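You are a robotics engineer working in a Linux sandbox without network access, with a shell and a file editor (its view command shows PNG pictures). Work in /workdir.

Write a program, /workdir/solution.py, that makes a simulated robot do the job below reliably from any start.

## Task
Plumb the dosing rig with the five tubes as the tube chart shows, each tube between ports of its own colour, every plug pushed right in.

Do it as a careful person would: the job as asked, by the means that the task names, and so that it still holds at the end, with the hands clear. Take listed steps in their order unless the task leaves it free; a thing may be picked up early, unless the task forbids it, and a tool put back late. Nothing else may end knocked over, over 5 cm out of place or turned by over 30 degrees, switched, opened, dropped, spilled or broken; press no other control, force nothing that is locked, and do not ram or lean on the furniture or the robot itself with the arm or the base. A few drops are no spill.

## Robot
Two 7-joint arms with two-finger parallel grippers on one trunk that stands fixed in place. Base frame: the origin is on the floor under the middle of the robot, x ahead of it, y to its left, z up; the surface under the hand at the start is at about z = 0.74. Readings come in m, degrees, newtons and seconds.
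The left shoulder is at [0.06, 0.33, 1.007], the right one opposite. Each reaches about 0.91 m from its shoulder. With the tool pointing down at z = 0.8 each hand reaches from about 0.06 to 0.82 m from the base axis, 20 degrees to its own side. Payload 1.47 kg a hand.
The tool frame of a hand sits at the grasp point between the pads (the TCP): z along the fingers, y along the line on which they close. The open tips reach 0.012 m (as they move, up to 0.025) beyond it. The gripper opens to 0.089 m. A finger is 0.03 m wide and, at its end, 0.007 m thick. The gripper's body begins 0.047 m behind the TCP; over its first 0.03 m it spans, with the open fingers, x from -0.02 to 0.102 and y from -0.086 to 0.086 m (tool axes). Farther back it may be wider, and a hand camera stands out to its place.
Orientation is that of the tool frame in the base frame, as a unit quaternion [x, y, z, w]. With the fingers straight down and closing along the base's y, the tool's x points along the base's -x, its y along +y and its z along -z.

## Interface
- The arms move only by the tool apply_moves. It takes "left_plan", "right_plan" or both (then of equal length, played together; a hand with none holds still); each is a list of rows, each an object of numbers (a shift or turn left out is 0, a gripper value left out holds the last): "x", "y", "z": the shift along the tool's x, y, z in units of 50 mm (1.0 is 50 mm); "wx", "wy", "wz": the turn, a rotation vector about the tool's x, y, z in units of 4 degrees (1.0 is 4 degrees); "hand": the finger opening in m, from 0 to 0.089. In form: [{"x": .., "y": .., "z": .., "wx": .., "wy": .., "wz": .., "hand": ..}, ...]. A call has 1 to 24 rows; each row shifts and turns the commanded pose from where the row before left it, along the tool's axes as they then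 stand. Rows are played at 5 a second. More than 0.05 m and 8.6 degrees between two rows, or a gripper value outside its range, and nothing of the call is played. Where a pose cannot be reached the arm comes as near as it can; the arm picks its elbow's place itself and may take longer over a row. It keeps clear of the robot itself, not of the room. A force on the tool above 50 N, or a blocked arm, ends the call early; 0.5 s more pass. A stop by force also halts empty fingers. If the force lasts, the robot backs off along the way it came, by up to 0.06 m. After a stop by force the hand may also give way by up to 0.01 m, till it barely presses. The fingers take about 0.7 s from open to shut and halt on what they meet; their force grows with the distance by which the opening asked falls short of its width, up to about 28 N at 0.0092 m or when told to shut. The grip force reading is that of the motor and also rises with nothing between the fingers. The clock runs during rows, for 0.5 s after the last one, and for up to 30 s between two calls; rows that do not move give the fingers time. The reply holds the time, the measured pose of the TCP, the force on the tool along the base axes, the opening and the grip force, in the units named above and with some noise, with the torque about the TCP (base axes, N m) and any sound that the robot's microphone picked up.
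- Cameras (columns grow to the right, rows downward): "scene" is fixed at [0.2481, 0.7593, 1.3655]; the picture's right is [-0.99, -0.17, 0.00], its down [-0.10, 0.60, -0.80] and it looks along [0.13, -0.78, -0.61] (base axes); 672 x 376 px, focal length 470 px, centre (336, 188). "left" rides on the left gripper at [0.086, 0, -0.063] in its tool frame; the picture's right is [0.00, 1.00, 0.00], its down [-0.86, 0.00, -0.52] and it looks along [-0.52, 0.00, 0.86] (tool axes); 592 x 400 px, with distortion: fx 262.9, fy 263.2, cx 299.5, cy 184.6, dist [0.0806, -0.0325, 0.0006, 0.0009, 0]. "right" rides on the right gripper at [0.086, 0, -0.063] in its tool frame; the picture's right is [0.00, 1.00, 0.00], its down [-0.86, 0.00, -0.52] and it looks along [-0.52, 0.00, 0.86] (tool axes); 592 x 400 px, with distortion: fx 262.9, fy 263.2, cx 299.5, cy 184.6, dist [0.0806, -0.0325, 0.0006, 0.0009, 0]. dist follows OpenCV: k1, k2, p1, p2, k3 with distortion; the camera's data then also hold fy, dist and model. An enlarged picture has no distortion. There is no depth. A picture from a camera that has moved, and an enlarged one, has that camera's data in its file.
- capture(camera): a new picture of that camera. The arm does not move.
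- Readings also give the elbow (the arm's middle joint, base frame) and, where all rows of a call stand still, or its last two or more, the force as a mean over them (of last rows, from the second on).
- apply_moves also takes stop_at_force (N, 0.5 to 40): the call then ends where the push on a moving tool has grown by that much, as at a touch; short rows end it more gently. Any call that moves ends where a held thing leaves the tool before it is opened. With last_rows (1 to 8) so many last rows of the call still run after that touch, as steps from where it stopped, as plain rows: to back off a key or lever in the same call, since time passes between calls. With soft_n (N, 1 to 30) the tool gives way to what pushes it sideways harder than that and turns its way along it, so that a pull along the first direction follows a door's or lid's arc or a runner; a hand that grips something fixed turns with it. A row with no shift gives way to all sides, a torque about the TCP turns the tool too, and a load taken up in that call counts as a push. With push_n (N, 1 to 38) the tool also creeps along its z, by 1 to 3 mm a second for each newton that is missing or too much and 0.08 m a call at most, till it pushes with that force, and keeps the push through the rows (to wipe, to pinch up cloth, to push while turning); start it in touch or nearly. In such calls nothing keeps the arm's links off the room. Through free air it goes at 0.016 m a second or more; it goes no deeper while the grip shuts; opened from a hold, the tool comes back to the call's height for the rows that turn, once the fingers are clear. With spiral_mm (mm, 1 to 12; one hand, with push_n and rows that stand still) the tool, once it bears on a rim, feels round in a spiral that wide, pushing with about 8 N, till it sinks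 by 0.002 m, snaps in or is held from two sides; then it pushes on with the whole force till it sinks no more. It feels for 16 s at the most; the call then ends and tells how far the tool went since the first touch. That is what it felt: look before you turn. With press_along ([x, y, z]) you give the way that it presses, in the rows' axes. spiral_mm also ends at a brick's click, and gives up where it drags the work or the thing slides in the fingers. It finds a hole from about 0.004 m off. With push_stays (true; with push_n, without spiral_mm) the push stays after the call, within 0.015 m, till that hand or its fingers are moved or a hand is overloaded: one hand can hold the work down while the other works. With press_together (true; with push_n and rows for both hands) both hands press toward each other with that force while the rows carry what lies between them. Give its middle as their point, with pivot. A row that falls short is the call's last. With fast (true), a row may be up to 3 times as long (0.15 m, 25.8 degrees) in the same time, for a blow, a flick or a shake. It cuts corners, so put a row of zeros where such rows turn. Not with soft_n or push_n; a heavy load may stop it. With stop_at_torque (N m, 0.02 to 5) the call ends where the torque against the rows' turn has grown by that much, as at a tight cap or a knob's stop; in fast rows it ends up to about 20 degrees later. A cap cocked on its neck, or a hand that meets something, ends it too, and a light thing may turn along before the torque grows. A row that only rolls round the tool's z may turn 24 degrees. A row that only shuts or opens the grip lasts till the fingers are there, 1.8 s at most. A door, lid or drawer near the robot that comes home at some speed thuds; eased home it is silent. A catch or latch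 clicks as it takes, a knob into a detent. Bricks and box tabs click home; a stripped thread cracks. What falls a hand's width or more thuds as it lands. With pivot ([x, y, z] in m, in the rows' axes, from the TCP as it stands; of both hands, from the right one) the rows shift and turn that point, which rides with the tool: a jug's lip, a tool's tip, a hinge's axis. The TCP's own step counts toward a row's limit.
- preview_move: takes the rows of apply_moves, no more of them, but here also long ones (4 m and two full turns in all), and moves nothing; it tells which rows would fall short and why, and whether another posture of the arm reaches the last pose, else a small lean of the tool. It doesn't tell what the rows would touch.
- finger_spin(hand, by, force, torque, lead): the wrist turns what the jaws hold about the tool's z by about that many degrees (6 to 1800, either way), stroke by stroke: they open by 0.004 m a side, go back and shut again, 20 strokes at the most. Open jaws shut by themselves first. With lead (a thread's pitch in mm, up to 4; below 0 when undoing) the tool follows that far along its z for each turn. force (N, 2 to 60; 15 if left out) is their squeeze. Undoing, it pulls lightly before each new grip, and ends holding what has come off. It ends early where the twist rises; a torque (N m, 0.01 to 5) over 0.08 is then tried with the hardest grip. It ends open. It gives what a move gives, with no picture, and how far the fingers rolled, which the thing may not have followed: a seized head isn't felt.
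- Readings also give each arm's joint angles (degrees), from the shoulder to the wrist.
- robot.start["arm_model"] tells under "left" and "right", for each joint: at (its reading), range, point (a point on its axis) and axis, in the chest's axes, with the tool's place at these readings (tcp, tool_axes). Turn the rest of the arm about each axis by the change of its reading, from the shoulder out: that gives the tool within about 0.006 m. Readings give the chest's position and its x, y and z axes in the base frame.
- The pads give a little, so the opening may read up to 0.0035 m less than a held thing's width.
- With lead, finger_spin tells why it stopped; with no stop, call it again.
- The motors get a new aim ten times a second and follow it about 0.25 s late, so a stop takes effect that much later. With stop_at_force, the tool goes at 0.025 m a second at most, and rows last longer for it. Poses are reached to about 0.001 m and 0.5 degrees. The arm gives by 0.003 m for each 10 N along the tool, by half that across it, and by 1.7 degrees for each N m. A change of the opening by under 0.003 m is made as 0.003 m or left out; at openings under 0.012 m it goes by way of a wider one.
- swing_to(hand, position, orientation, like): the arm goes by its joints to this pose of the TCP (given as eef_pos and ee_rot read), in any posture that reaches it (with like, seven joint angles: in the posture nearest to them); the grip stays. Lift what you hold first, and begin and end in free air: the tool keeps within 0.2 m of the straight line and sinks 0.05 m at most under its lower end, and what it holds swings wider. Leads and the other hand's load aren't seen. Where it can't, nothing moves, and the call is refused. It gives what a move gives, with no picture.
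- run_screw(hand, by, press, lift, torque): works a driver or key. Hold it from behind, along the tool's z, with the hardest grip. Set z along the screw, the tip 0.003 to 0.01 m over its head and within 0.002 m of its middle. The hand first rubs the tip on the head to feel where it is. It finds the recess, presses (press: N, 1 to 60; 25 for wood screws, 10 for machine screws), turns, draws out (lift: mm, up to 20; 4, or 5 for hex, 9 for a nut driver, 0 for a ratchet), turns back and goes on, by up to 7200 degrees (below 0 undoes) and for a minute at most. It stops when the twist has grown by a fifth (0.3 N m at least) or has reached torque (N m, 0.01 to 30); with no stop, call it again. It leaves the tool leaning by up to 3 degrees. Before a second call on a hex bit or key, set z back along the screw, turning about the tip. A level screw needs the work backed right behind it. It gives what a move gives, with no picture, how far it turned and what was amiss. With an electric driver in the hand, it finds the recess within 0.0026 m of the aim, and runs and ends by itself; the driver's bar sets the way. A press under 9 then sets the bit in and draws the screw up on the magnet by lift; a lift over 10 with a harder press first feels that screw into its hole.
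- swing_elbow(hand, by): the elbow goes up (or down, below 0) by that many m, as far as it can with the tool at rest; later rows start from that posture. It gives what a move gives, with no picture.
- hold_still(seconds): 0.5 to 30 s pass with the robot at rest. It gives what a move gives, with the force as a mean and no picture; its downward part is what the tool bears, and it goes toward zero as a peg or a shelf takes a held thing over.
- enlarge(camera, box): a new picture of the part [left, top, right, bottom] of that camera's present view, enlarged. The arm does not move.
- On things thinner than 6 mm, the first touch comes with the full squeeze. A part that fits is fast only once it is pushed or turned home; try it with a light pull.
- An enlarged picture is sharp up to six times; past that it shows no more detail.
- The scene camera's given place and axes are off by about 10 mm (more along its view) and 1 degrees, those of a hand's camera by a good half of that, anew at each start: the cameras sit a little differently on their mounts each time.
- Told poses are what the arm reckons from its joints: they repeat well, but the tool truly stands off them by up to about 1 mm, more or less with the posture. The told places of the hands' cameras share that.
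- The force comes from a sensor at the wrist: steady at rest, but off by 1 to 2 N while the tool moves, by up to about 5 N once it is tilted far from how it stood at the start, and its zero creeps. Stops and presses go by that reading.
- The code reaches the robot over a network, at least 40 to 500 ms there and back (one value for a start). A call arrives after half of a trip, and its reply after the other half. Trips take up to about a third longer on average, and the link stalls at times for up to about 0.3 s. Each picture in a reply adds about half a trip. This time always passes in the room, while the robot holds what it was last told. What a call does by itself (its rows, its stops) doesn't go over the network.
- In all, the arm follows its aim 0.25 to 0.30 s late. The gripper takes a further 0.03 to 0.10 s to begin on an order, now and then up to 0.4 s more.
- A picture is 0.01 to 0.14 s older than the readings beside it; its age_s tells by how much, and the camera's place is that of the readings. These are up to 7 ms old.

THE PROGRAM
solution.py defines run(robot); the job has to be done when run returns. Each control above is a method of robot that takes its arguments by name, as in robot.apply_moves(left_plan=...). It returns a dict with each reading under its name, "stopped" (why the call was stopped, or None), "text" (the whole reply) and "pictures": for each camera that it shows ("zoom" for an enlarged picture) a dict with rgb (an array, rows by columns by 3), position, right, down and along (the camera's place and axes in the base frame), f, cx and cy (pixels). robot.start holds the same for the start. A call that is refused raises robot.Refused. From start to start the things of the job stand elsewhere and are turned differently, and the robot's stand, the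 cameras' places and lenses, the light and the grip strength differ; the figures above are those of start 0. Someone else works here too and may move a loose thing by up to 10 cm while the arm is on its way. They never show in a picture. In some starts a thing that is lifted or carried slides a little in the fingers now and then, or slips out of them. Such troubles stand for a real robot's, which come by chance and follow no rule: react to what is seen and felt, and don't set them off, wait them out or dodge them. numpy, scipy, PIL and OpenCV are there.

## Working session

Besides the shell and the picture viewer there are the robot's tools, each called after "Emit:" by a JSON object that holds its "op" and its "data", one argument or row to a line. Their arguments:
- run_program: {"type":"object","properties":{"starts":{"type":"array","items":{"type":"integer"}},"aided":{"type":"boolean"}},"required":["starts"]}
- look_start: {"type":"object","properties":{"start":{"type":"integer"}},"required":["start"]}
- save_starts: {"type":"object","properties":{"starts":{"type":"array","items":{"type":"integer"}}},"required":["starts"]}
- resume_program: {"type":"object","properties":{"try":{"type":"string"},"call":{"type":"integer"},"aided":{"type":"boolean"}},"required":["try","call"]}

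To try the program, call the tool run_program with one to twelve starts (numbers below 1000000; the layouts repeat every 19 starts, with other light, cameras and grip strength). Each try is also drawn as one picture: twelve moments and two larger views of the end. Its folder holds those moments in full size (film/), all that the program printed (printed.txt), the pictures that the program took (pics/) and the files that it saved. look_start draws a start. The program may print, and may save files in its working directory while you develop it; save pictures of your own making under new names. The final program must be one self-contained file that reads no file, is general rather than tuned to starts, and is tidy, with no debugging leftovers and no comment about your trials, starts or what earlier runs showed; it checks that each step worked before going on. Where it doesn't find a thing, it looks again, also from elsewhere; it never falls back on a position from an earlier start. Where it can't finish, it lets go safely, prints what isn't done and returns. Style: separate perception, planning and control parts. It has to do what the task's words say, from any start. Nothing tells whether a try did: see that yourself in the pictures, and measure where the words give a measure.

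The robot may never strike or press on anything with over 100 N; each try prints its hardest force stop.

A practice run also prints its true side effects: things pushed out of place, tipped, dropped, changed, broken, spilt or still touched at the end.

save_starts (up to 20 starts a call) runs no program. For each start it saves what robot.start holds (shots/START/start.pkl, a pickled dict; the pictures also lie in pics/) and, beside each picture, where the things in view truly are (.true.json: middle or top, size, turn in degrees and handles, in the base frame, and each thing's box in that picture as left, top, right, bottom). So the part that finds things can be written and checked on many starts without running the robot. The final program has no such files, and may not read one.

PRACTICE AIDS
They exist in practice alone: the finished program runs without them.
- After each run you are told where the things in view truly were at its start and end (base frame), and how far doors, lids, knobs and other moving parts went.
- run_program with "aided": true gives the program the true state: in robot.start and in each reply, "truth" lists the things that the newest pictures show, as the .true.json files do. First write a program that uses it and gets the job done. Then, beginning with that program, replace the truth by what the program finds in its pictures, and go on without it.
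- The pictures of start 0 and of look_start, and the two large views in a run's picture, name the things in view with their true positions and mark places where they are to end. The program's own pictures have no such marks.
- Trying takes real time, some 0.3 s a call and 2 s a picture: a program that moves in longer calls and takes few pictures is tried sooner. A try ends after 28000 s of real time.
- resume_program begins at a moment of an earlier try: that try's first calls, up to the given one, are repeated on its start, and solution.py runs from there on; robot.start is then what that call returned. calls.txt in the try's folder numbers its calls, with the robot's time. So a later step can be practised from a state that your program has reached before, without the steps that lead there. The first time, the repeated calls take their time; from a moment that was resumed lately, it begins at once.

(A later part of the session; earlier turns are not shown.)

Emit:
{"op": "run_program", "data": {
  "starts": [0,2,3,4,6,8,11,12,13,15,16,17],
  "aided": true
}}

```text
start 0: the program ran to its end; ended at 1117 s after 602 calls; force stops 0; side effects: none; picture: runs/024_start0/film.png
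truly, at the start (base frame, m): green tube middle [0.272, 0.068, 0.744]; green tube plug middle [0.291, 0.224, 0.747], turned -7.0 degrees; green tube plug middle [0.25, -0.087, 0.748], turned -175.0 degrees; blue tube middle [0.26, -0.07, 0.743]; blue tube plug middle [0.254, 0.087, 0.747], turned 173.0 degrees; blue tube plug middle [0.268, -0.227, 0.747], turned 22.0 degrees; green tube middle [0.332, 0.103, 0.743]; green tube plug middle [0.334, 0.26, 0.747], turned 178.0 degrees; green tube plug middle [0.331, -0.054, 0.747], turned 1.0 degrees; blue tube middle [0.339, -0.037, 0.743]; blue tube plug middle [0.346, 0.12, 0.747], turned 173.0 degrees; blue tube plug middle [0.333, -0.194, 0.747], turned 4.0 degrees; yellow tube middle [0.391, 0.171, 0.743]; yellow tube plug middle [0.382, 0.328, 0.747], turned 177.0 degrees; yellow tube plug middle [0.401, 0.014, 0.747], turned 8.0 degrees; purple carpet specimen middle [0.36, 0.525, 0.745], turned -92.0 degrees
truly, at the end (base frame, m): green tube middle [0.487, 0.016, 0.882]; green tube plug middle [0.478, 0.074, 0.806], turned -16.0 degrees; green tube plug middle [0.492, -0.025, 0.79], turned 106.0 degrees; blue tube middle [0.482, -0.027, 0.881]; blue tube plug middle [0.478, 0.032, 0.806], turned -2.0 degrees; blue tube plug middle [0.492, -0.065, 0.79], turned 74.0 degrees; green tube middle [0.488, 0.233, 0.89]; green tube plug middle [0.479, 0.305, 0.816], turned -5.0 degrees; green tube plug middle [0.478, 0.158, 0.807], turned -138.0 degrees; blue tube middle [0.486, 0.159, 0.892]; blue tube plug middle [0.48, 0.23, 0.816], turned -97.0 degrees; blue tube plug middle [0.478, 0.116, 0.806], turned 169.0 degrees; yellow tube middle [0.498, -0.142, 0.893]; yellow tube plug middle [0.492, -0.105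, 0.79], turned -38.0 degrees; yellow tube plug middle [0.484, -0.195, 0.83], turned 178.0 degrees; pressure bar middle [0.28, -0.595, 0.754], turned -88.0 degrees
all ten plugs are home
calls 592 wall 1142 cpu 94

start 2: the program ran to its end; ended at 1117 s after 622 calls; force stops 0; side effects: none; picture: runs/024_start2/film.png
truly, at the start (base frame, m): green tube middle [0.281, 0.056, 0.743]; green tube plug middle [0.218, 0.199, 0.747], turned -151.0 degrees; green tube plug middle [0.326, -0.094, 0.747], turned 13.0 degrees; blue tube middle [0.275, -0.098, 0.743]; blue tube plug middle [0.265, 0.059, 0.747], turned 178.0 degrees; blue tube plug middle [0.285, -0.255, 0.747], turned 11.0 degrees; green tube middle [0.256, 0.106, 0.745]; green tube plug middle [0.339, 0.238, 0.747], turned -38.0 degrees; green tube plug middle [0.196, -0.038, 0.747], turned 164.0 degrees; blue tube middle [0.363, 0.034, 0.743]; blue tube plug middle [0.344, 0.19, 0.747], turned -178.0 degrees; blue tube plug middle [0.382, -0.122, 0.747], turned 17.0 degrees; yellow tube middle [0.402, 0.139, 0.743]; yellow tube plug middle [0.421, 0.295, 0.747], turned 153.0 degrees; yellow tube plug middle [0.389, -0.017, 0.747], turned 5.0 degrees; tube chart middle [0.69, 0.149, 0.873], turned -79.0 degrees
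truly, at the end (base frame, m): green tube middle [0.485, 0.237, 0.89]; green tube plug middle [0.48, 0.305, 0.816], turned 42.0 degrees; green tube plug middle [0.478, 0.158, 0.806], turned -143.0 degrees; blue tube middle [0.481, 0.164, 0.894]; blue tube plug middle [0.48, 0.23, 0.816], turned -42.0 degrees; blue tube plug middle [0.477, 0.116, 0.806], turned 170.0 degrees; green tube middle [0.465, 0.014, 0.863]; green tube plug middle [0.478, 0.074, 0.806], turned 30.0 degrees; green tube plug middle [0.492, -0.025, 0.79], turned 60.0 degrees; blue tube middle [0.486, -0.029, 0.881]; blue tube plug middle [0.478, 0.032, 0.806], turned -39.0 degrees; blue tube plug middle [0.492, -0.065, 0.79], turned 129.0 degrees; yellow tube middle [0.499, -0.093, 0.853]; yellow tube plug middle [0.484, -0.194, 0.831], turned -169.0 degrees; pressure bar middle [0.28, -0.595, 0.754], turned -88.0 degrees; hold-down frame middle [0.263, 0.54, 0.744], turned -89.0 degrees
setback: the plug slipped out of the fingers
setback: the fingers did not close squarely on the blue plug
not done: mixer OUT has no plug
calls 607 wall 1091 cpu 129

start 3: the program ran to its end; ended at 973 s after 571 calls; force stops 0; side effects: none; picture: runs/024_start3/film.png
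truly, at the start (base frame, m): green tube middle [0.387, 0.109, 0.743]; green tube plug middle [0.379, 0.266, 0.747], turned -177.0 degrees; green tube plug middle [0.397, -0.048, 0.747], turned 4.0 degrees; blue tube middle [0.415, -0.008, 0.743]; blue tube plug middle [0.433, 0.148, 0.747], turned 169.0 degrees; blue tube plug middle [0.398, -0.164, 0.747], turned 0.0 degrees; green tube middle [0.469, 0.178, 0.743]; green tube plug middle [0.49, 0.334, 0.747], turned 172.0 degrees; green tube plug middle [0.451, 0.022, 0.747], turned -6.0 degrees; blue tube middle [0.522, -0.156, 0.743]; blue tube plug middle [0.516, 0.0, 0.747], turned 179.0 degrees; blue tube plug middle [0.528, -0.313, 0.747], turned 8.0 degrees; yellow tube middle [0.551, 0.155, 0.743]; yellow tube plug middle [0.552, 0.312, 0.747], turned 173.0 degrees; yellow tube plug middle [0.549, -0.002, 0.747], turned 4.0 degrees; purple carpet specimen middle [0.51, 0.475, 0.745], turned -92.0 degrees
truly, at the end (base frame, m): green tube middle [0.635, -0.033, 0.882]; green tube plug middle [0.628, 0.024, 0.806], turned -7.0 degrees; green tube plug middle [0.642, -0.075, 0.79], turned 110.0 degrees; blue tube middle [0.637, -0.079, 0.882]; blue tube plug middle [0.628, -0.018, 0.806], turned -40.0 degrees; blue tube plug middle [0.642, -0.115, 0.79], turned 140.0 degrees; green tube middle [0.63, 0.185, 0.89]; green tube plug middle [0.629, 0.255, 0.816], turned 84.0 degrees; green tube plug middle [0.628, 0.108, 0.806], turned 179.0 degrees; blue tube middle [0.634, 0.124, 0.894]; blue tube plug middle [0.63, 0.18, 0.816], turned 41.0 degrees; blue tube plug middle [0.628, 0.066, 0.806], turned -167.0 degrees; yellow tube middle [0.642, -0.18, 0.89]; yellow tube plug middle [0.642, -0.155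, 0.79], turned 27.0 degrees; yellow tube plug middle [0.634, -0.245, 0.83], turned -179.0 degrees
setback: the fingers did not close squarely on the green plug
all ten plugs are home
calls 565 wall 978 cpu 83

start 4: the program ran to its end; ended at 918 s after 519 calls; force stops 0; side effects: none; picture: runs/024_start4/film.png
truly, at the start (base frame, m): green tube middle [0.238, 0.124, 0.743]; green tube plug middle [0.263, 0.279, 0.747], turned 170.0 degrees; green tube plug middle [0.215, -0.031, 0.747], turned -8.0 degrees; blue tube middle [0.266, 0.009, 0.743]; blue tube plug middle [0.259, 0.165, 0.747], turned 178.0 degrees; blue tube plug middle [0.274, -0.148, 0.747], turned 9.0 degrees; green tube middle [0.302, 0.214, 0.743]; green tube plug middle [0.309, 0.37, 0.747], turned 177.0 degrees; green tube plug middle [0.297, 0.057, 0.747], turned -1.0 degrees; blue tube middle [0.361, -0.02, 0.743]; blue tube plug middle [0.366, 0.137, 0.747], turned 175.0 degrees; blue tube plug middle [0.357, -0.177, 0.747], turned 3.0 degrees; yellow tube middle [0.427, 0.069, 0.743]; yellow tube plug middle [0.423, 0.226, 0.747], turned 175.0 degrees; yellow tube plug middle [0.432, -0.087, 0.747], turned 6.0 degrees; tube chart middle [0.722, 0.167, 0.873], turned -86.0 degrees
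truly, at the end (base frame, m): green tube middle [0.481, 0.228, 0.891]; green tube plug middle [0.48, 0.305, 0.816], turned -51.0 degrees; green tube plug middle [0.478, 0.158, 0.806], turned 162.0 degrees; blue tube middle [0.484, 0.175, 0.895]; blue tube plug middle [0.48, 0.23, 0.816], turned 44.0 degrees; blue tube plug middle [0.478, 0.116, 0.806], turned -139.0 degrees; green tube middle [0.487, 0.017, 0.882]; green tube plug middle [0.478, 0.074, 0.806], turned 2.0 degrees; green tube plug middle [0.492, -0.025, 0.79], turned 124.0 degrees; blue tube middle [0.491, -0.028, 0.881]; blue tube plug middle [0.478, 0.032, 0.806], turned -24.0 degrees; blue tube plug middle [0.492, -0.065, 0.79], turned 141.0 degrees; yellow tube middle [0.427, 0.069, 0.743]; yellow tube plug middle [0.423, 0.226, 0.747], turned 175.0 degrees; yellow tube plug middle [0.432, -0.087, 0.747], turned 6.0 degrees; pressure bar middle [0.28, -0.595, 0.754], turned -88.0 degrees
setback: the blue plug does not show between the fingers
setback: the blue plug does not show between the fingers
setback: the blue plug does not show between the fingers
setback: the blue plug does not show between the fingers
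not done: mixer OUT has no plug; spray IN has no plug
calls 517 wall 978 cpu 107

start 6: the program ran to its end; ended at 1298 s after 682 calls; force stops 2, the hardest at 56 N; side effects: none; picture: runs/024_start6/film.png
truly, at the start (base frame, m): green tube middle [0.243, 0.06, 0.743]; green tube plug middle [0.237, 0.217, 0.747], turned -178.0 degrees; green tube plug middle [0.251, -0.097, 0.747], turned 3.0 degrees; blue tube middle [0.276, -0.118, 0.743]; blue tube plug middle [0.278, 0.039, 0.747], turned 175.0 degrees; blue tube plug middle [0.275, -0.275, 0.747], turned 6.0 degrees; green tube middle [0.371, 0.091, 0.743]; green tube plug middle [0.333, 0.243, 0.748], turned -171.0 degrees; green tube plug middle [0.404, -0.063, 0.748], turned 14.0 degrees; blue tube middle [0.352, -0.112, 0.743]; blue tube plug middle [0.349, 0.045, 0.747], turned 177.0 degrees; blue tube plug middle [0.356, -0.269, 0.747], turned 6.0 degrees; yellow tube middle [0.418, -0.089, 0.743]; yellow tube plug middle [0.4, 0.067, 0.747], turned -177.0 degrees; yellow tube plug middle [0.433, -0.245, 0.747], turned 9.0 degrees; tube chart middle [0.698, -0.046, 0.873], turned -96.0 degrees
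truly, at the end (base frame, m): green tube middle [0.411, 0.222, 0.819]; green tube plug middle [0.479, 0.155, 0.816], turned 64.0 degrees; green tube plug middle [0.307, 0.294, 0.749], turned -115.0 degrees; blue tube middle [0.491, -0.178, 0.881]; blue tube plug middle [0.478, -0.118, 0.806], turned -39.0 degrees; blue tube plug middle [0.492, -0.215, 0.79], turned 172.0 degrees; green tube middle [0.485, -0.125, 0.884]; green tube plug middle [0.478, -0.076, 0.807], turned -38.0 degrees; green tube plug middle [0.492, -0.174, 0.79], turned -129.0 degrees; blue tube middle [0.571, 0.107, 0.772]; blue tube plug middle [0.453, 0.029, 0.807], turned 38.0 degrees; blue tube plug middle [0.62, 0.244, 0.748], turned -176.0 degrees; yellow tube middle [0.488, -0.279, 0.89]; yellow tube plug middle [0.484, -0.345, 0.83], turned 48.0 degrees; yellow tube plug middle [0.492, -0.254, 0.79], turned -170.0 degrees; pressure bar middle [0.28, -0.745, 0.754], turned -88.0 degrees
setback: the blue plug is not where it was seen
a view was left out: the right arm fell short: stopped (right hand): the force on the tool passed its limit at 50 N (the readings are from after the stop); the commanded pose is now the measured one
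setback: the green plug does not show between the fingers
a view was left out: the left arm fell short: stopped (left hand): the force on the tool passed its limit at 56 N (the readings are from after the stop); the commanded pose is now the measured one
not done: water OUT has no plug; pump IN green has no plug; pump IN blue has no plug
calls 677 wall 1275 cpu 163

start 8: the program ran to its end; ended at 1228 s after 743 calls; force stops 1, the hardest at 57 N; side effects: none; picture: runs/024_start8/film.png
truly, at the start (base frame, m): green tube middle [0.279, 0.134, 0.743]; green tube plug middle [0.291, 0.29, 0.747], turned 174.0 degrees; green tube plug middle [0.267, -0.023, 0.747], turned -3.0 degrees; blue tube middle [0.372, -0.01, 0.743]; blue tube plug middle [0.296, 0.127, 0.747], turned 33.0 degrees; blue tube plug middle [0.436, -0.153, 0.747], turned -159.0 degrees; green tube middle [0.359, 0.036, 0.748]; green tube plug middle [0.409, 0.185, 0.748], turned -21.0 degrees; green tube plug middle [0.298, -0.108, 0.748], turned 159.0 degrees; blue tube middle [0.394, -0.113, 0.745]; blue tube plug middle [0.416, 0.042, 0.747], turned 169.0 degrees; blue tube plug middle [0.392, -0.27, 0.747], turned 1.0 degrees; yellow tube middle [0.453, 0.12, 0.743]; yellow tube plug middle [0.464, 0.276, 0.747], turned 168.0 degrees; yellow tube plug middle [0.442, -0.037, 0.747], turned 1.0 degrees
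truly, at the end (base frame, m): green tube middle [0.536, -0.033, 0.882]; green tube plug middle [0.528, 0.024, 0.806], turned -4.0 degrees; green tube plug middle [0.542, -0.075, 0.79], turned 110.0 degrees; blue tube middle [0.543, -0.065, 0.882]; blue tube plug middle [0.528, -0.018, 0.806], turned 26.0 degrees; blue tube plug middle [0.542, -0.115, 0.79], turned -152.0 degrees; green tube middle [0.527, 0.174, 0.891]; green tube plug middle [0.53, 0.255, 0.816], turned -154.0 degrees; green tube plug middle [0.528, 0.108, 0.806], turned -9.0 degrees; blue tube middle [0.536, 0.124, 0.895]; blue tube plug middle [0.53, 0.18, 0.816], turned 12.0 degrees; blue tube plug middle [0.528, 0.066, 0.806], turned -137.0 degrees; yellow tube middle [0.536, -0.174, 0.888]; yellow tube plug middle [0.534, -0.245, 0.831], turned 55.0 degrees; yellow tube plug middle [0.542, -0.155, 0.79], turned -142.0 degrees; pressure bar middle [0.33, -0.645, 0.754], turned -88.0 degrees
a view was left out: the right arm fell short: stopped (right hand): the force on the tool passed its limit at 57 N (the readings are from after the stop); the commanded pose is now the measured one
setback: the right arm fell short: stopped (right hand): the arm was blocked; the commanded pose is now the measured one
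all ten plugs are home
calls 736 wall 1231 cpu 111

start 11: the program ran to its end; ended at 1033 s after 572 calls; force stops 0; side effects: none; picture: runs/024_start11/film.png
truly, at the start (base frame, m): green tube middle [0.395, 0.121, 0.743]; green tube plug middle [0.413, 0.277, 0.747], turned 173.0 degrees; green tube plug middle [0.379, -0.035, 0.747], turned -6.0 degrees; blue tube middle [0.401, 0.027, 0.743]; blue tube plug middle [0.414, 0.184, 0.747], turned 170.0 degrees; blue tube plug middle [0.388, -0.129, 0.747], turned 2.0 degrees; green tube middle [0.452, 0.112, 0.743]; green tube plug middle [0.45, 0.269, 0.747], turned -180.0 degrees; green tube plug middle [0.455, -0.045, 0.747], turned 2.0 degrees; blue tube middle [0.515, 0.007, 0.743]; blue tube plug middle [0.486, 0.161, 0.747], turned -173.0 degrees; blue tube plug middle [0.544, -0.147, 0.747], turned 15.0 degrees; yellow tube middle [0.536, 0.195, 0.743]; yellow tube plug middle [0.514, 0.351, 0.747], turned -179.0 degrees; yellow tube plug middle [0.558, 0.04, 0.747], turned 12.0 degrees; purple carpet specimen middle [0.51, 0.525, 0.745], turned -92.0 degrees
truly, at the end (base frame, m): green tube middle [0.637, 0.017, 0.883]; green tube plug middle [0.628, 0.074, 0.806], turned -16.0 degrees; green tube plug middle [0.641, -0.025, 0.79], turned 142.0 degrees; blue tube middle [0.641, -0.014, 0.882]; blue tube plug middle [0.628, 0.032, 0.806], turned 102.0 degrees; blue tube plug middle [0.642, -0.065, 0.79], turned -175.0 degrees; green tube middle [0.631, 0.235, 0.89]; green tube plug middle [0.63, 0.305, 0.816], turned 64.0 degrees; green tube plug middle [0.628, 0.158, 0.806], turned -176.0 degrees; blue tube middle [0.634, 0.174, 0.894]; blue tube plug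 middle [0.63, 0.23, 0.816], turned 58.0 degrees; blue tube plug middle [0.628, 0.116, 0.806], turned -170.0 degrees; yellow tube middle [0.646, -0.143, 0.893]; yellow tube plug middle [0.642, -0.104, 0.79], turned -10.0 degrees; yellow tube plug middle [0.634, -0.195, 0.83], turned 123.0 degrees
setback: the yellow plug is not where it was seen
setback: the green plug does not show between the fingers
all ten plugs are home
calls 563 wall 999 cpu 85

start 12: the program ran to its end; ended at 1090 s after 640 calls; force stops 0; side effects: none; picture: runs/024_start12/film.png
truly, at the start (base frame, m): green tube middle [0.239, 0.269, 0.743]; green tube plug middle [0.251, 0.426, 0.747], turned 176.0 degrees; green tube plug middle [0.23, 0.112, 0.747], turned -3.0 degrees; blue tube middle [0.312, -0.059, 0.743]; blue tube plug middle [0.282, 0.094, 0.747], turned -163.0 degrees; blue tube plug middle [0.318, -0.215, 0.747], turned -2.0 degrees; green tube middle [0.343, 0.163, 0.743]; green tube plug middle [0.348, 0.32, 0.747], turned 177.0 degrees; green tube plug middle [0.335, 0.006, 0.747], turned -5.0 degrees; blue tube middle [0.357, 0.068, 0.743]; blue tube plug middle [0.36, 0.225, 0.747], turned 174.0 degrees; blue tube plug middle [0.354, -0.089, 0.747], turned 6.0 degrees; yellow tube middle [0.39, 0.205, 0.743]; yellow tube plug middle [0.383, 0.361, 0.747], turned 176.0 degrees; yellow tube plug middle [0.398, 0.048, 0.747], turned 7.0 degrees; tube chart middle [0.697, 0.01, 0.873], turned -97.0 degrees
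truly, at the end (base frame, m): green tube middle [0.486, 0.288, 0.89]; green tube plug middle [0.48, 0.355, 0.816], turned 22.0 degrees; green tube plug middle [0.478, 0.208, 0.806], turned -131.0 degrees; blue tube middle [0.481, 0.214, 0.894]; blue tube plug middle [0.48, 0.28, 0.816], turned -42.0 degrees; blue tube plug middle [0.478, 0.166, 0.806], turned 168.0 degrees; green tube middle [0.488, 0.068, 0.882]; green tube plug middle [0.478, 0.124, 0.806], turned -14.0 degrees; green tube plug middle [0.491, 0.025, 0.79], turned 121.0 degrees; blue tube middle [0.491, 0.037, 0.882]; blue tube plug middle [0.478, 0.082, 0.806], turned 118.0 degrees; blue tube plug middle [0.492, -0.015, 0.79], turned -166.0 degrees; yellow tube middle [0.497, -0.096, 0.893]; yellow tube plug middle [0.492, -0.055, 0.79], turned -16.0 degrees; yellow tube plug middle [0.484, -0.145, 0.83], turned 93.0 degrees; hold-down frame middle [0.263, 0.59, 0.744], turned -89.0 degrees
setback: the green plug does not show between the fingers
setback: the fingers did not close squarely on the green plug
setback: the green plug does not show between the fingers
setback: the fingers did not close squarely on the green plug
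setback: the green plug does not show between the fingers
all ten plugs are home
calls 636 wall 1112 cpu 113

start 13: the program ran to its end; ended at 972 s after 603 calls; force stops 1, the hardest at 58 N; side effects: none; picture: runs/024_start13/film.png
truly, at the start (base frame, m): green tube middle [0.318, 0.018, 0.743]; green tube plug middle [0.313, 0.175, 0.747], turned -179.0 degrees; green tube plug middle [0.324, -0.138, 0.747], turned 3.0 degrees; blue tube middle [0.379, 0.036, 0.743]; blue tube plug middle [0.359, 0.192, 0.747], turned -177.0 degrees; blue tube plug middle [0.399, -0.119, 0.747], turned 14.0 degrees; green tube middle [0.428, 0.143, 0.743]; green tube plug middle [0.45, 0.298, 0.747], turned 172.0 degrees; green tube plug middle [0.408, -0.013, 0.747], turned -7.0 degrees; blue tube middle [0.513, 0.068, 0.743]; blue tube plug middle [0.52, 0.225, 0.747], turned 173.0 degrees; blue tube plug middle [0.505, -0.089, 0.747], turned 7.0 degrees; yellow tube middle [0.507, 0.167, 0.745]; yellow tube plug middle [0.492, 0.323, 0.747], turned -177.0 degrees; yellow tube plug middle [0.533, 0.012, 0.748], turned -4.0 degrees; purple carpet specimen middle [0.46, 0.525, 0.745], turned -92.0 degrees
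truly, at the end (base frame, m): green tube middle [0.58, 0.236, 0.89]; green tube plug middle [0.579, 0.305, 0.816], turned 95.0 degrees; green tube plug middle [0.578, 0.158, 0.806], turned -159.0 degrees; blue tube middle [0.585, 0.174, 0.894]; blue tube plug middle [0.58, 0.23, 0.816], turned 75.0 degrees; blue tube plug middle [0.578, 0.116, 0.807], turned -173.0 degrees; green tube middle [0.588, 0.022, 0.881]; green tube plug middle [0.578, 0.074, 0.806], turned -146.0 degrees; green tube plug middle [0.592, -0.025, 0.79], turned 166.0 degrees; blue tube middle [0.588, -0.013, 0.881]; blue tube plug middle [0.577, 0.032, 0.806], turned 102.0 degrees; blue tube plug middle [0.592, -0.065, 0.79], turned 179.0 degrees; yellow tube middle [0.597, -0.145, 0.893]; yellow tube plug middle [0.592, -0.105, 0.79], turned -23.0 degrees; yellow tube plug middle [0.584, -0.195, 0.83], turned 116.0 degrees; hold-down frame middle [0.363, 0.54, 0.744], turned -89.0 degrees
a view was left out: the right arm fell short: stopped (right hand): the force on the tool passed its limit at 58 N (the readings are from after the stop); the commanded pose is now the measured one
setback: the green plug does not show between the fingers
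all ten plugs are home
calls 597 wall 1013 cpu 82

start 15: the program ran to its end; ended at 1161 s after 675 calls; force stops 0; side effects: none; picture: runs/024_start15/film.png
truly, at the start (base frame, m): green tube middle [0.306, 0.008, 0.743]; green tube plug middle [0.34, 0.162, 0.747], turned 165.0 degrees; green tube plug middle [0.277, -0.146, 0.747], turned -11.0 degrees; blue tube middle [0.432, -0.003, 0.743]; blue tube plug middle [0.421, 0.153, 0.747], turned 177.0 degrees; blue tube plug middle [0.443, -0.16, 0.747], turned 8.0 degrees; green tube middle [0.389, 0.099, 0.743]; green tube plug middle [0.405, 0.255, 0.747], turned 173.0 degrees; green tube plug middle [0.374, -0.057, 0.747], turned -4.0 degrees; blue tube middle [0.352, -0.075, 0.743]; blue tube plug middle [0.357, 0.082, 0.747], turned 175.0 degrees; blue tube plug middle [0.364, -0.231, 0.747], turned 7.0 degrees; yellow tube middle [0.447, 0.083, 0.745]; yellow tube plug middle [0.461, 0.239, 0.747], turned -5.0 degrees; yellow tube plug middle [0.42, -0.072, 0.748], turned -177.0 degrees; purple carpet specimen middle [0.41, 0.475, 0.745], turned -92.0 degrees
truly, at the end (base frame, m): green tube middle [0.537, -0.033, 0.883]; green tube plug middle [0.528, 0.024, 0.806], turned -23.0 degrees; green tube plug middle [0.542, -0.075, 0.79], turned 129.0 degrees; blue tube middle [0.531, 0.114, 0.894]; blue tube plug middle [0.53, 0.18, 0.816], turned -15.0 degrees; blue tube plug middle [0.528, 0.066, 0.806], turned 157.0 degrees; green tube middle [0.534, 0.185, 0.89]; green tube plug middle [0.53, 0.255, 0.816], turned 53.0 degrees; green tube plug middle [0.528, 0.108, 0.806], turned -173.0 degrees; blue tube middle [0.537, -0.063, 0.882]; blue tube plug middle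 [0.528, -0.018, 0.806], turned 96.0 degrees; blue tube plug middle [0.542, -0.115, 0.79], turned -150.0 degrees; yellow tube middle [0.528, -0.189, 0.892]; yellow tube plug middle [0.534, -0.245, 0.83], turned -108.0 degrees; yellow tube plug middle [0.542, -0.155, 0.79], turned 1.0 degrees; pressure bar middle [0.33, -0.645, 0.754], turned -88.0 degrees
setback: the fingers did not close squarely on the green plug
setback: the plug slipped out of the fingers
setback: the right arm fell short: stopped (right hand): the arm was blocked (hand on something outside); the commanded pose is now the measured one
press [9]
all ten plugs are home
calls 668 wall 1176 cpu 108

start 16: the program ran to its end; ended at 977 s after 491 calls; force stops 0; side effects: none; picture: runs/024_start16/film.png
truly, at the start (base frame, m): green tube middle [0.299, 0.042, 0.743]; green tube plug middle [0.298, 0.199, 0.747], turned 180.0 degrees; green tube plug middle [0.301, -0.115, 0.747], turned 1.0 degrees; blue tube middle [0.382, -0.043, 0.743]; blue tube plug middle [0.394, 0.113, 0.747], turned 170.0 degrees; blue tube plug middle [0.373, -0.2, 0.747], turned 43.0 degrees; green tube middle [0.446, -0.056, 0.743]; green tube plug middle [0.472, 0.099, 0.747], turned 164.0 degrees; green tube plug middle [0.428, -0.211, 0.747], turned 0.0 degrees; blue tube middle [0.39, -0.128, 0.743]; blue tube plug middle [0.398, 0.029, 0.747], turned 178.0 degrees; blue tube plug middle [0.381, -0.284, 0.747], turned -3.0 degrees; yellow tube middle [0.455, 0.016, 0.745]; yellow tube plug middle [0.453, 0.172, 0.747], turned 175.0 degrees; yellow tube plug middle [0.497, -0.133, 0.747], turned 24.0 degrees; purple carpet specimen middle [0.41, 0.425, 0.745], turned -92.0 degrees
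truly, at the end (base frame, m): green tube middle [0.582, 0.292, 0.835]; green tube plug middle [0.53, 0.205, 0.818], turned 57.0 degrees; green tube plug middle [0.67, 0.375, 0.754], turned 58.0 degrees; blue tube middle [0.532, 0.061, 0.892]; blue tube plug middle [0.53, 0.13, 0.816], turned -15.0 degrees; blue tube plug middle [0.528, 0.016, 0.806], turned 77.0 degrees; green tube middle [0.539, -0.072, 0.882]; green tube plug middle [0.528, -0.026, 0.806], turned 83.0 degrees; green tube plug middle [0.542, -0.125, 0.79], turned -167.0 degrees; blue tube middle [0.547, -0.113, 0.881]; blue tube plug middle [0.528, -0.068, 0.806], turned 57.0 degrees; blue tube plug middle [0.542, -0.165, 0.79], turned -153.0 degrees; yellow tube middle [0.472, 0.021, 0.743]; yellow tube plug middle [0.454, 0.177, 0.748], turned 21.0 degrees; yellow tube plug middle [0.496, -0.134, 0.748], turned 169.0 degrees; pressure bar middle [0.33, -0.695, 0.754], turned -88.0 degrees
not done: pump IN green has no plug; mixer OUT has no plug; spray IN has no plug
calls 489 wall 1013 cpu 130

start 17: the program ran to its end; ended at 955 s after 566 calls; force stops 0; side effects: none; picture: runs/024_start17/film.png
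truly, at the start (base frame, m): green tube middle [0.262, 0.039, 0.743]; green tube plug middle [0.278, 0.195, 0.747], turned 174.0 degrees; green tube plug middle [0.248, -0.117, 0.747], turned -5.0 degrees; blue tube middle [0.281, -0.09, 0.743]; blue tube plug middle [0.291, 0.066, 0.747], turned 172.0 degrees; blue tube plug middle [0.272, -0.247, 0.747], turned 2.0 degrees; green tube middle [0.333, 0.118, 0.743]; green tube plug middle [0.367, 0.271, 0.747], turned 167.0 degrees; green tube plug middle [0.301, -0.036, 0.747], turned -11.0 degrees; blue tube middle [0.367, -0.042, 0.744]; blue tube plug middle [0.393, 0.112, 0.747], turned -17.0 degrees; blue tube plug middle [0.366, -0.198, 0.747], turned -175.0 degrees; yellow tube middle [0.402, 0.112, 0.743]; yellow tube plug middle [0.432, 0.266, 0.747], turned 169.0 degrees; yellow tube plug middle [0.374, -0.042, 0.747], turned -10.0 degrees; tube chart middle [0.697, -0.178, 0.873], turned -95.0 degrees
truly, at the end (base frame, m): green tube middle [0.48, 0.136, 0.89]; green tube plug middle [0.479, 0.205, 0.816], turned 63.0 degrees; green tube plug middle [0.478, 0.058, 0.806], turned -170.0 degrees; blue tube middle [0.486, -0.115, 0.882]; blue tube plug middle [0.492, -0.165, 0.79], turned -176.0 degrees; green tube middle [0.487, -0.082, 0.882]; green tube plug middle [0.478, -0.026, 0.806], turned -1.0 degrees; green tube plug middle [0.492, -0.125, 0.79], turned 119.0 degrees; blue tube middle [0.483, 0.077, 0.894]; blue tube plug middle [0.48, 0.13, 0.816], turned 112.0 degrees; blue tube plug middle [0.478, 0.016, 0.806], turned 166.0 degrees; yellow tube middle [0.487, -0.229, 0.89]; yellow tube plug middle [0.492, -0.205, 0.79], turned 4.0 degrees; yellow tube plug middle [0.484, -0.295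, 0.83], turned -129.0 degrees; pressure bar middle [0.28, -0.695, 0.754], turned -88.0 degrees; hold-down frame middle [0.263, 0.44, 0.744], turned -89.0 degrees
setback: the blue plug does not show between the fingers
all ten plugs are home
calls 558 wall 1017 cpu 96
```

```bash
cd /workdir; for s in 6 8 13 15; do echo == $s; grep -n -B4 -A2 "fell short" runs/024_start$s/trace.txt | cut -c1-260; done
```

```text
== 6
471-     fit m0.69 moved [ 0.   0.3 -3.6] 1.1 deg axis [ 0.    0.02 -1.  ] truth [ 1.5 -0.4  0.6]
472->>    gap 0 -0.0006345011292070435
473-321 apply r t 598.3 w660+0.8 [0.4295, 0.1515, 0.8212] q [58, 47, 19, 109, -111, 90, 151] F [-6.2, -0.4, 1.4] o 0.0255 {'stop_at_force': 12} ["stopped in row 1 (right hand): touch lies on the row's line, as far al"]
474-322 swing r t 600.1 w661+1.9 [0.4705, 0.0399, 0.8783] q [50, 31, 18, 115, -89, 84, 125] F [0.4, -1.4, 0.3] o 0.0313  ['heard: pop', 'stops so far: 1, the hardest at 50 N', 'stopped (right hand): the force on the tool passed its limit at 50 N (']
475:>> a view was left out: the right arm fell short: stopped (right hand): the force on the tool passed its limit at 50 N (the readings are from after the stop); the commanded pose is now the measured one
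476-323 swing r t 604.0 w664+4.2 [0.1926, 0.0506, 1.0666] q [71, -10, 13, 113, -22, 86, -6] F [0.0, -0.3, -0.1] o 0.0313  ['heard: pop, thud', 'stops so far: 1, the hardest at 50 N']
477-324 swing r t 607.6 w668+1.9 [0.3454, -0.263, 1.0201] q [40, -26, -31, 129, 3, 90, -149] F [-0.3, -0.4, 0.1] o 0.0313  ['stops so far: 1, the hardest at 50 N']
--
850-     fit m0.77 moved [ 0.   0.5 -3.6] 0.7 deg axis [-0.001 -0.012 -1.   ] truth [1.4 1.6 0.6]
851->>    gap 8 -0.0005594456899060685
852-597 apply l t 1132.8 w1141+1.7 [0.422, -0.2514, 0.8655] q [73, 49, 5, 88, -96, 76, 137] F [0.1, -0.6, 0.0] o 0.0255 {'stop_at_force': 12} ['stops so far: 1, the hardest at 50 N']
853-598 swing l t 1134.8 w1143+1.9 [0.4381, -0.0305, 0.9575] q [49, 10, 9, 112, -43, 65, 82] F [4.2, 2.4, 6.4] o 0.0326  ['heard: pop, thud', 'stops so far: 2, the hardest at 56 N', 'stopped (left hand): the force on the tool passed its limit at 56 N (t']
854:>> a view was left out: the left arm fell short: stopped (left hand): the force on the tool passed its limit at 56 N (the readings are from after the stop); the commanded pose is now the measured one
855-599 swing l t 1140.2 w1145+3.0 [0.347, 0.0664, 1.021] q [30, -4, 4, 112, 13, 89, -148] F [0.0, -0.8, 0.1] o 0.0326  ['stops so far: 2, the hardest at 56 N']
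856-600 apply l t 1141.5 w1148+0.8 [0.3472, 0.0663, 1.0211] q [30, -4, 4, 112, 13, 89, -148] F [0.0, -0.8, 0.0] o 0.0884  ['stops so far: 2, the hardest at 56 N']
== 8
304-     fit m0.63 moved [-0.   0.  -3.2] 0.6 deg axis [-0.    0.01 -1.  ] truth [0.4 0.6 0.2]
305->>    gap 0 -0.00024053887029640286
306-215 apply r t 361.7 w418+2.1 [0.4587, 0.2524, 0.8846] q [72, 52, 2, 84, -98, 77, 136] F [0.7, 0.2, -0.2] o 0.0257 {'stop_at_force': 12} 
307-216 swing r t 363.6 w420+2.2 [0.5038, 0.0583, 0.9466] q [53, 22, 5, 103, -62, 68, 93] F [6.9, -4.0, 6.7] o 0.0347  ['heard: pop, pop', 'stops so far: 1, the hardest at 57 N', 'stopped (right hand): the force on the tool passed its limit at 57 N (']
308:>> a view was left out: the right arm fell short: stopped (right hand): the force on the tool passed its limit at 57 N (the readings are from after the stop); the commanded pose is now the measured one
309-217 swing r t 369.1 w422+5.2 [0.3956, -0.1663, 1.0205] q [28, -10, -11, 118, 14, 86, -147] F [-0.1, 0.4, 0.0] o 0.0347  ['stops so far: 1, the hardest at 57 N']
310-218 apply r t 370.4 w427+0.7 [0.396, -0.1663, 1.0203] q [28, -9, -11, 118, 15, 86, -147] F [-0.4, 0.1, 0.3] o 0.0889  ['stops so far: 1, the hardest at 57 N']
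--
792-547 swing r t 924.7 w983+2.2 [0.4271, 0.0311, 0.9819] q [46, 12, 0, 98, -4, 75, -37] F [0.5, -0.4, 0.5] o 0.0148  ['stops so far: 2, the hardest at 57 N']
793-548 swing r t 925.9 w985+1.4 [0.4376, -0.0142, 0.8974] q [43, 12, -1, 113, -5, 60, -40] F [0.3, -0.3, 0.4] o 0.0148  ['stops so far: 2, the hardest at 57 N']
794-549 swing r t 927.2 w986+1.6 [0.4425, -0.0305, 0.7931] q [41, 21, -1, 120, -6, 44, -40] F [0.3, -0.4, 0.4] o 0.0148  ['stops so far: 2, the hardest at 57 N']
795-550 apply r t 929.2 w988+2.4 [0.4429, -0.0299, 0.7682] q [41, 24, -1, 120, -6, 41, -40] F [0.2, -0.5, 0.7] o 0.0148 {'stop_at_force': 3} ['stops so far: 2, the hardest at 57 N']
796:>> setback: the right arm fell short: stopped (right hand): the arm was blocked; the commanded pose is now the measured one
797-551 apply r t 930.3 w990+0.8 [0.4429, -0.0299, 0.7682] q [41, 24, -1, 120, -6, 41, -40] F [0.3, -0.6, 0.8] o 0.0257  ['stops so far: 2, the hardest at 57 N']
798-552 apply r t 934.5 w991+1.9 [0.4428, -0.0278, 0.858] q [40, 14, 0, 117, -6, 54, -41] F [0.1, -0.4, 0.5] o 0.0257 {'stop_at_force': 12} ['stops so far: 2, the hardest at 57 N']
== 13
367-     fit m0.79 moved [-0.   0.1 -3.2] 1.4 deg axis [-0.005  0.023 -1.   ] truth [0.9 0.5 0.2]
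368->>    gap 2 -0.00017814383229985964
369-256 apply r t 425.4 w508+0.8 [0.5242, 0.1434, 0.8103] q [42, 52, 21, 110, -140, 88, 154] F [-0.5, 0.2, 1.6] o 0.026 {'stop_at_force': 12} ["stopped in row 1 (right hand): touch lies on the row's line, as far al"]
370-257 swing r t 427.2 w509+2.7 [0.5635, 0.0433, 0.8594] q [38, 38, 20, 109, -106, 77, 123] F [10.6, 23.3, -13.6] o 0.04  ['stops so far: 1, the hardest at 58 N', 'stopped (right hand): the force on the tool passed its limit at 58 N (']
371:>> a view was left out: the right arm fell short: stopped (right hand): the force on the tool passed its limit at 58 N (the readings are from after the stop); the commanded pose is now the measured one
372-258 swing r t 431.5 w512+6.1 [0.3944, -0.1126, 0.9894] q [37, 6, 12, 108, -25, 95, -49] F [0.2, 0.6, -0.2] o 0.0361  ['heard: pop, thud', 'stops so far: 1, the hardest at 58 N']
373-259 swing r t 434.2 w518+2.4 [0.4505, -0.119, 1.0203] q [16, 4, 3, 103, 17, 87, -145] F [0.2, 0.1, -0.8] o 0.0361  ['stops so far: 1, the hardest at 58 N']
== 15
716-489 swing r t 867.5 w931+1.5 [0.4298, -0.0102, 0.9814] q [54, 7, -12, 106, -4, 72, -46] F [0.3, 0.0, -0.4] o 0.0147  ['hardest press of base, trunk or arm so far: 37 N', 'stops so far: 1']
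717-490 swing r t 868.6 w933+1.3 [0.4444, -0.0554, 0.8974] q [42, 8, -4, 119, -6, 57, -49] F [0.1, 0.1, -0.1] o 0.0147  ['hardest press of base, trunk or arm so far: 37 N', 'stops so far: 1']
718-491 swing r t 869.7 w934+1.3 [0.451, -0.0717, 0.7931] q [40, 18, -5, 125, -6, 41, -50] F [0.1, 0.1, -0.4] o 0.0147  ['hardest press of base, trunk or arm so far: 37 N', 'stops so far: 1']
719-492 apply r t 871.8 w935+2.1 [0.4504, -0.0721, 0.768] q [40, 21, -4, 125, -6, 38, -49] F [0.1, -0.1, -0.1] o 0.0147 {'stop_at_force': 3} ['hardest press of base, trunk or arm so far: 37 N', 'stops so far: 1']
720:>> setback: the right arm fell short: stopped (right hand): the arm was blocked (hand on something outside); the commanded pose is now the measured one
721-493 apply r t 872.8 w937+0.7 [0.4504, -0.0721, 0.7681] q [40, 21, -4, 125, -6, 38, -49] F [0.0, -0.2, 0.1] o 0.0255  ['hardest press of base, trunk or arm so far: 37 N', 'stops so far: 1']
722-494 apply r t 877.0 w938+1.9 [0.4506, -0.0702, 0.859] q [39, 11, -4, 122, -6, 51, -50] F [0.0, 0.4, -0.3] o 0.0255 {'stop_at_force': 12} ['hardest press of base, trunk or arm so far: 37 N', 'stops so far: 1']
```

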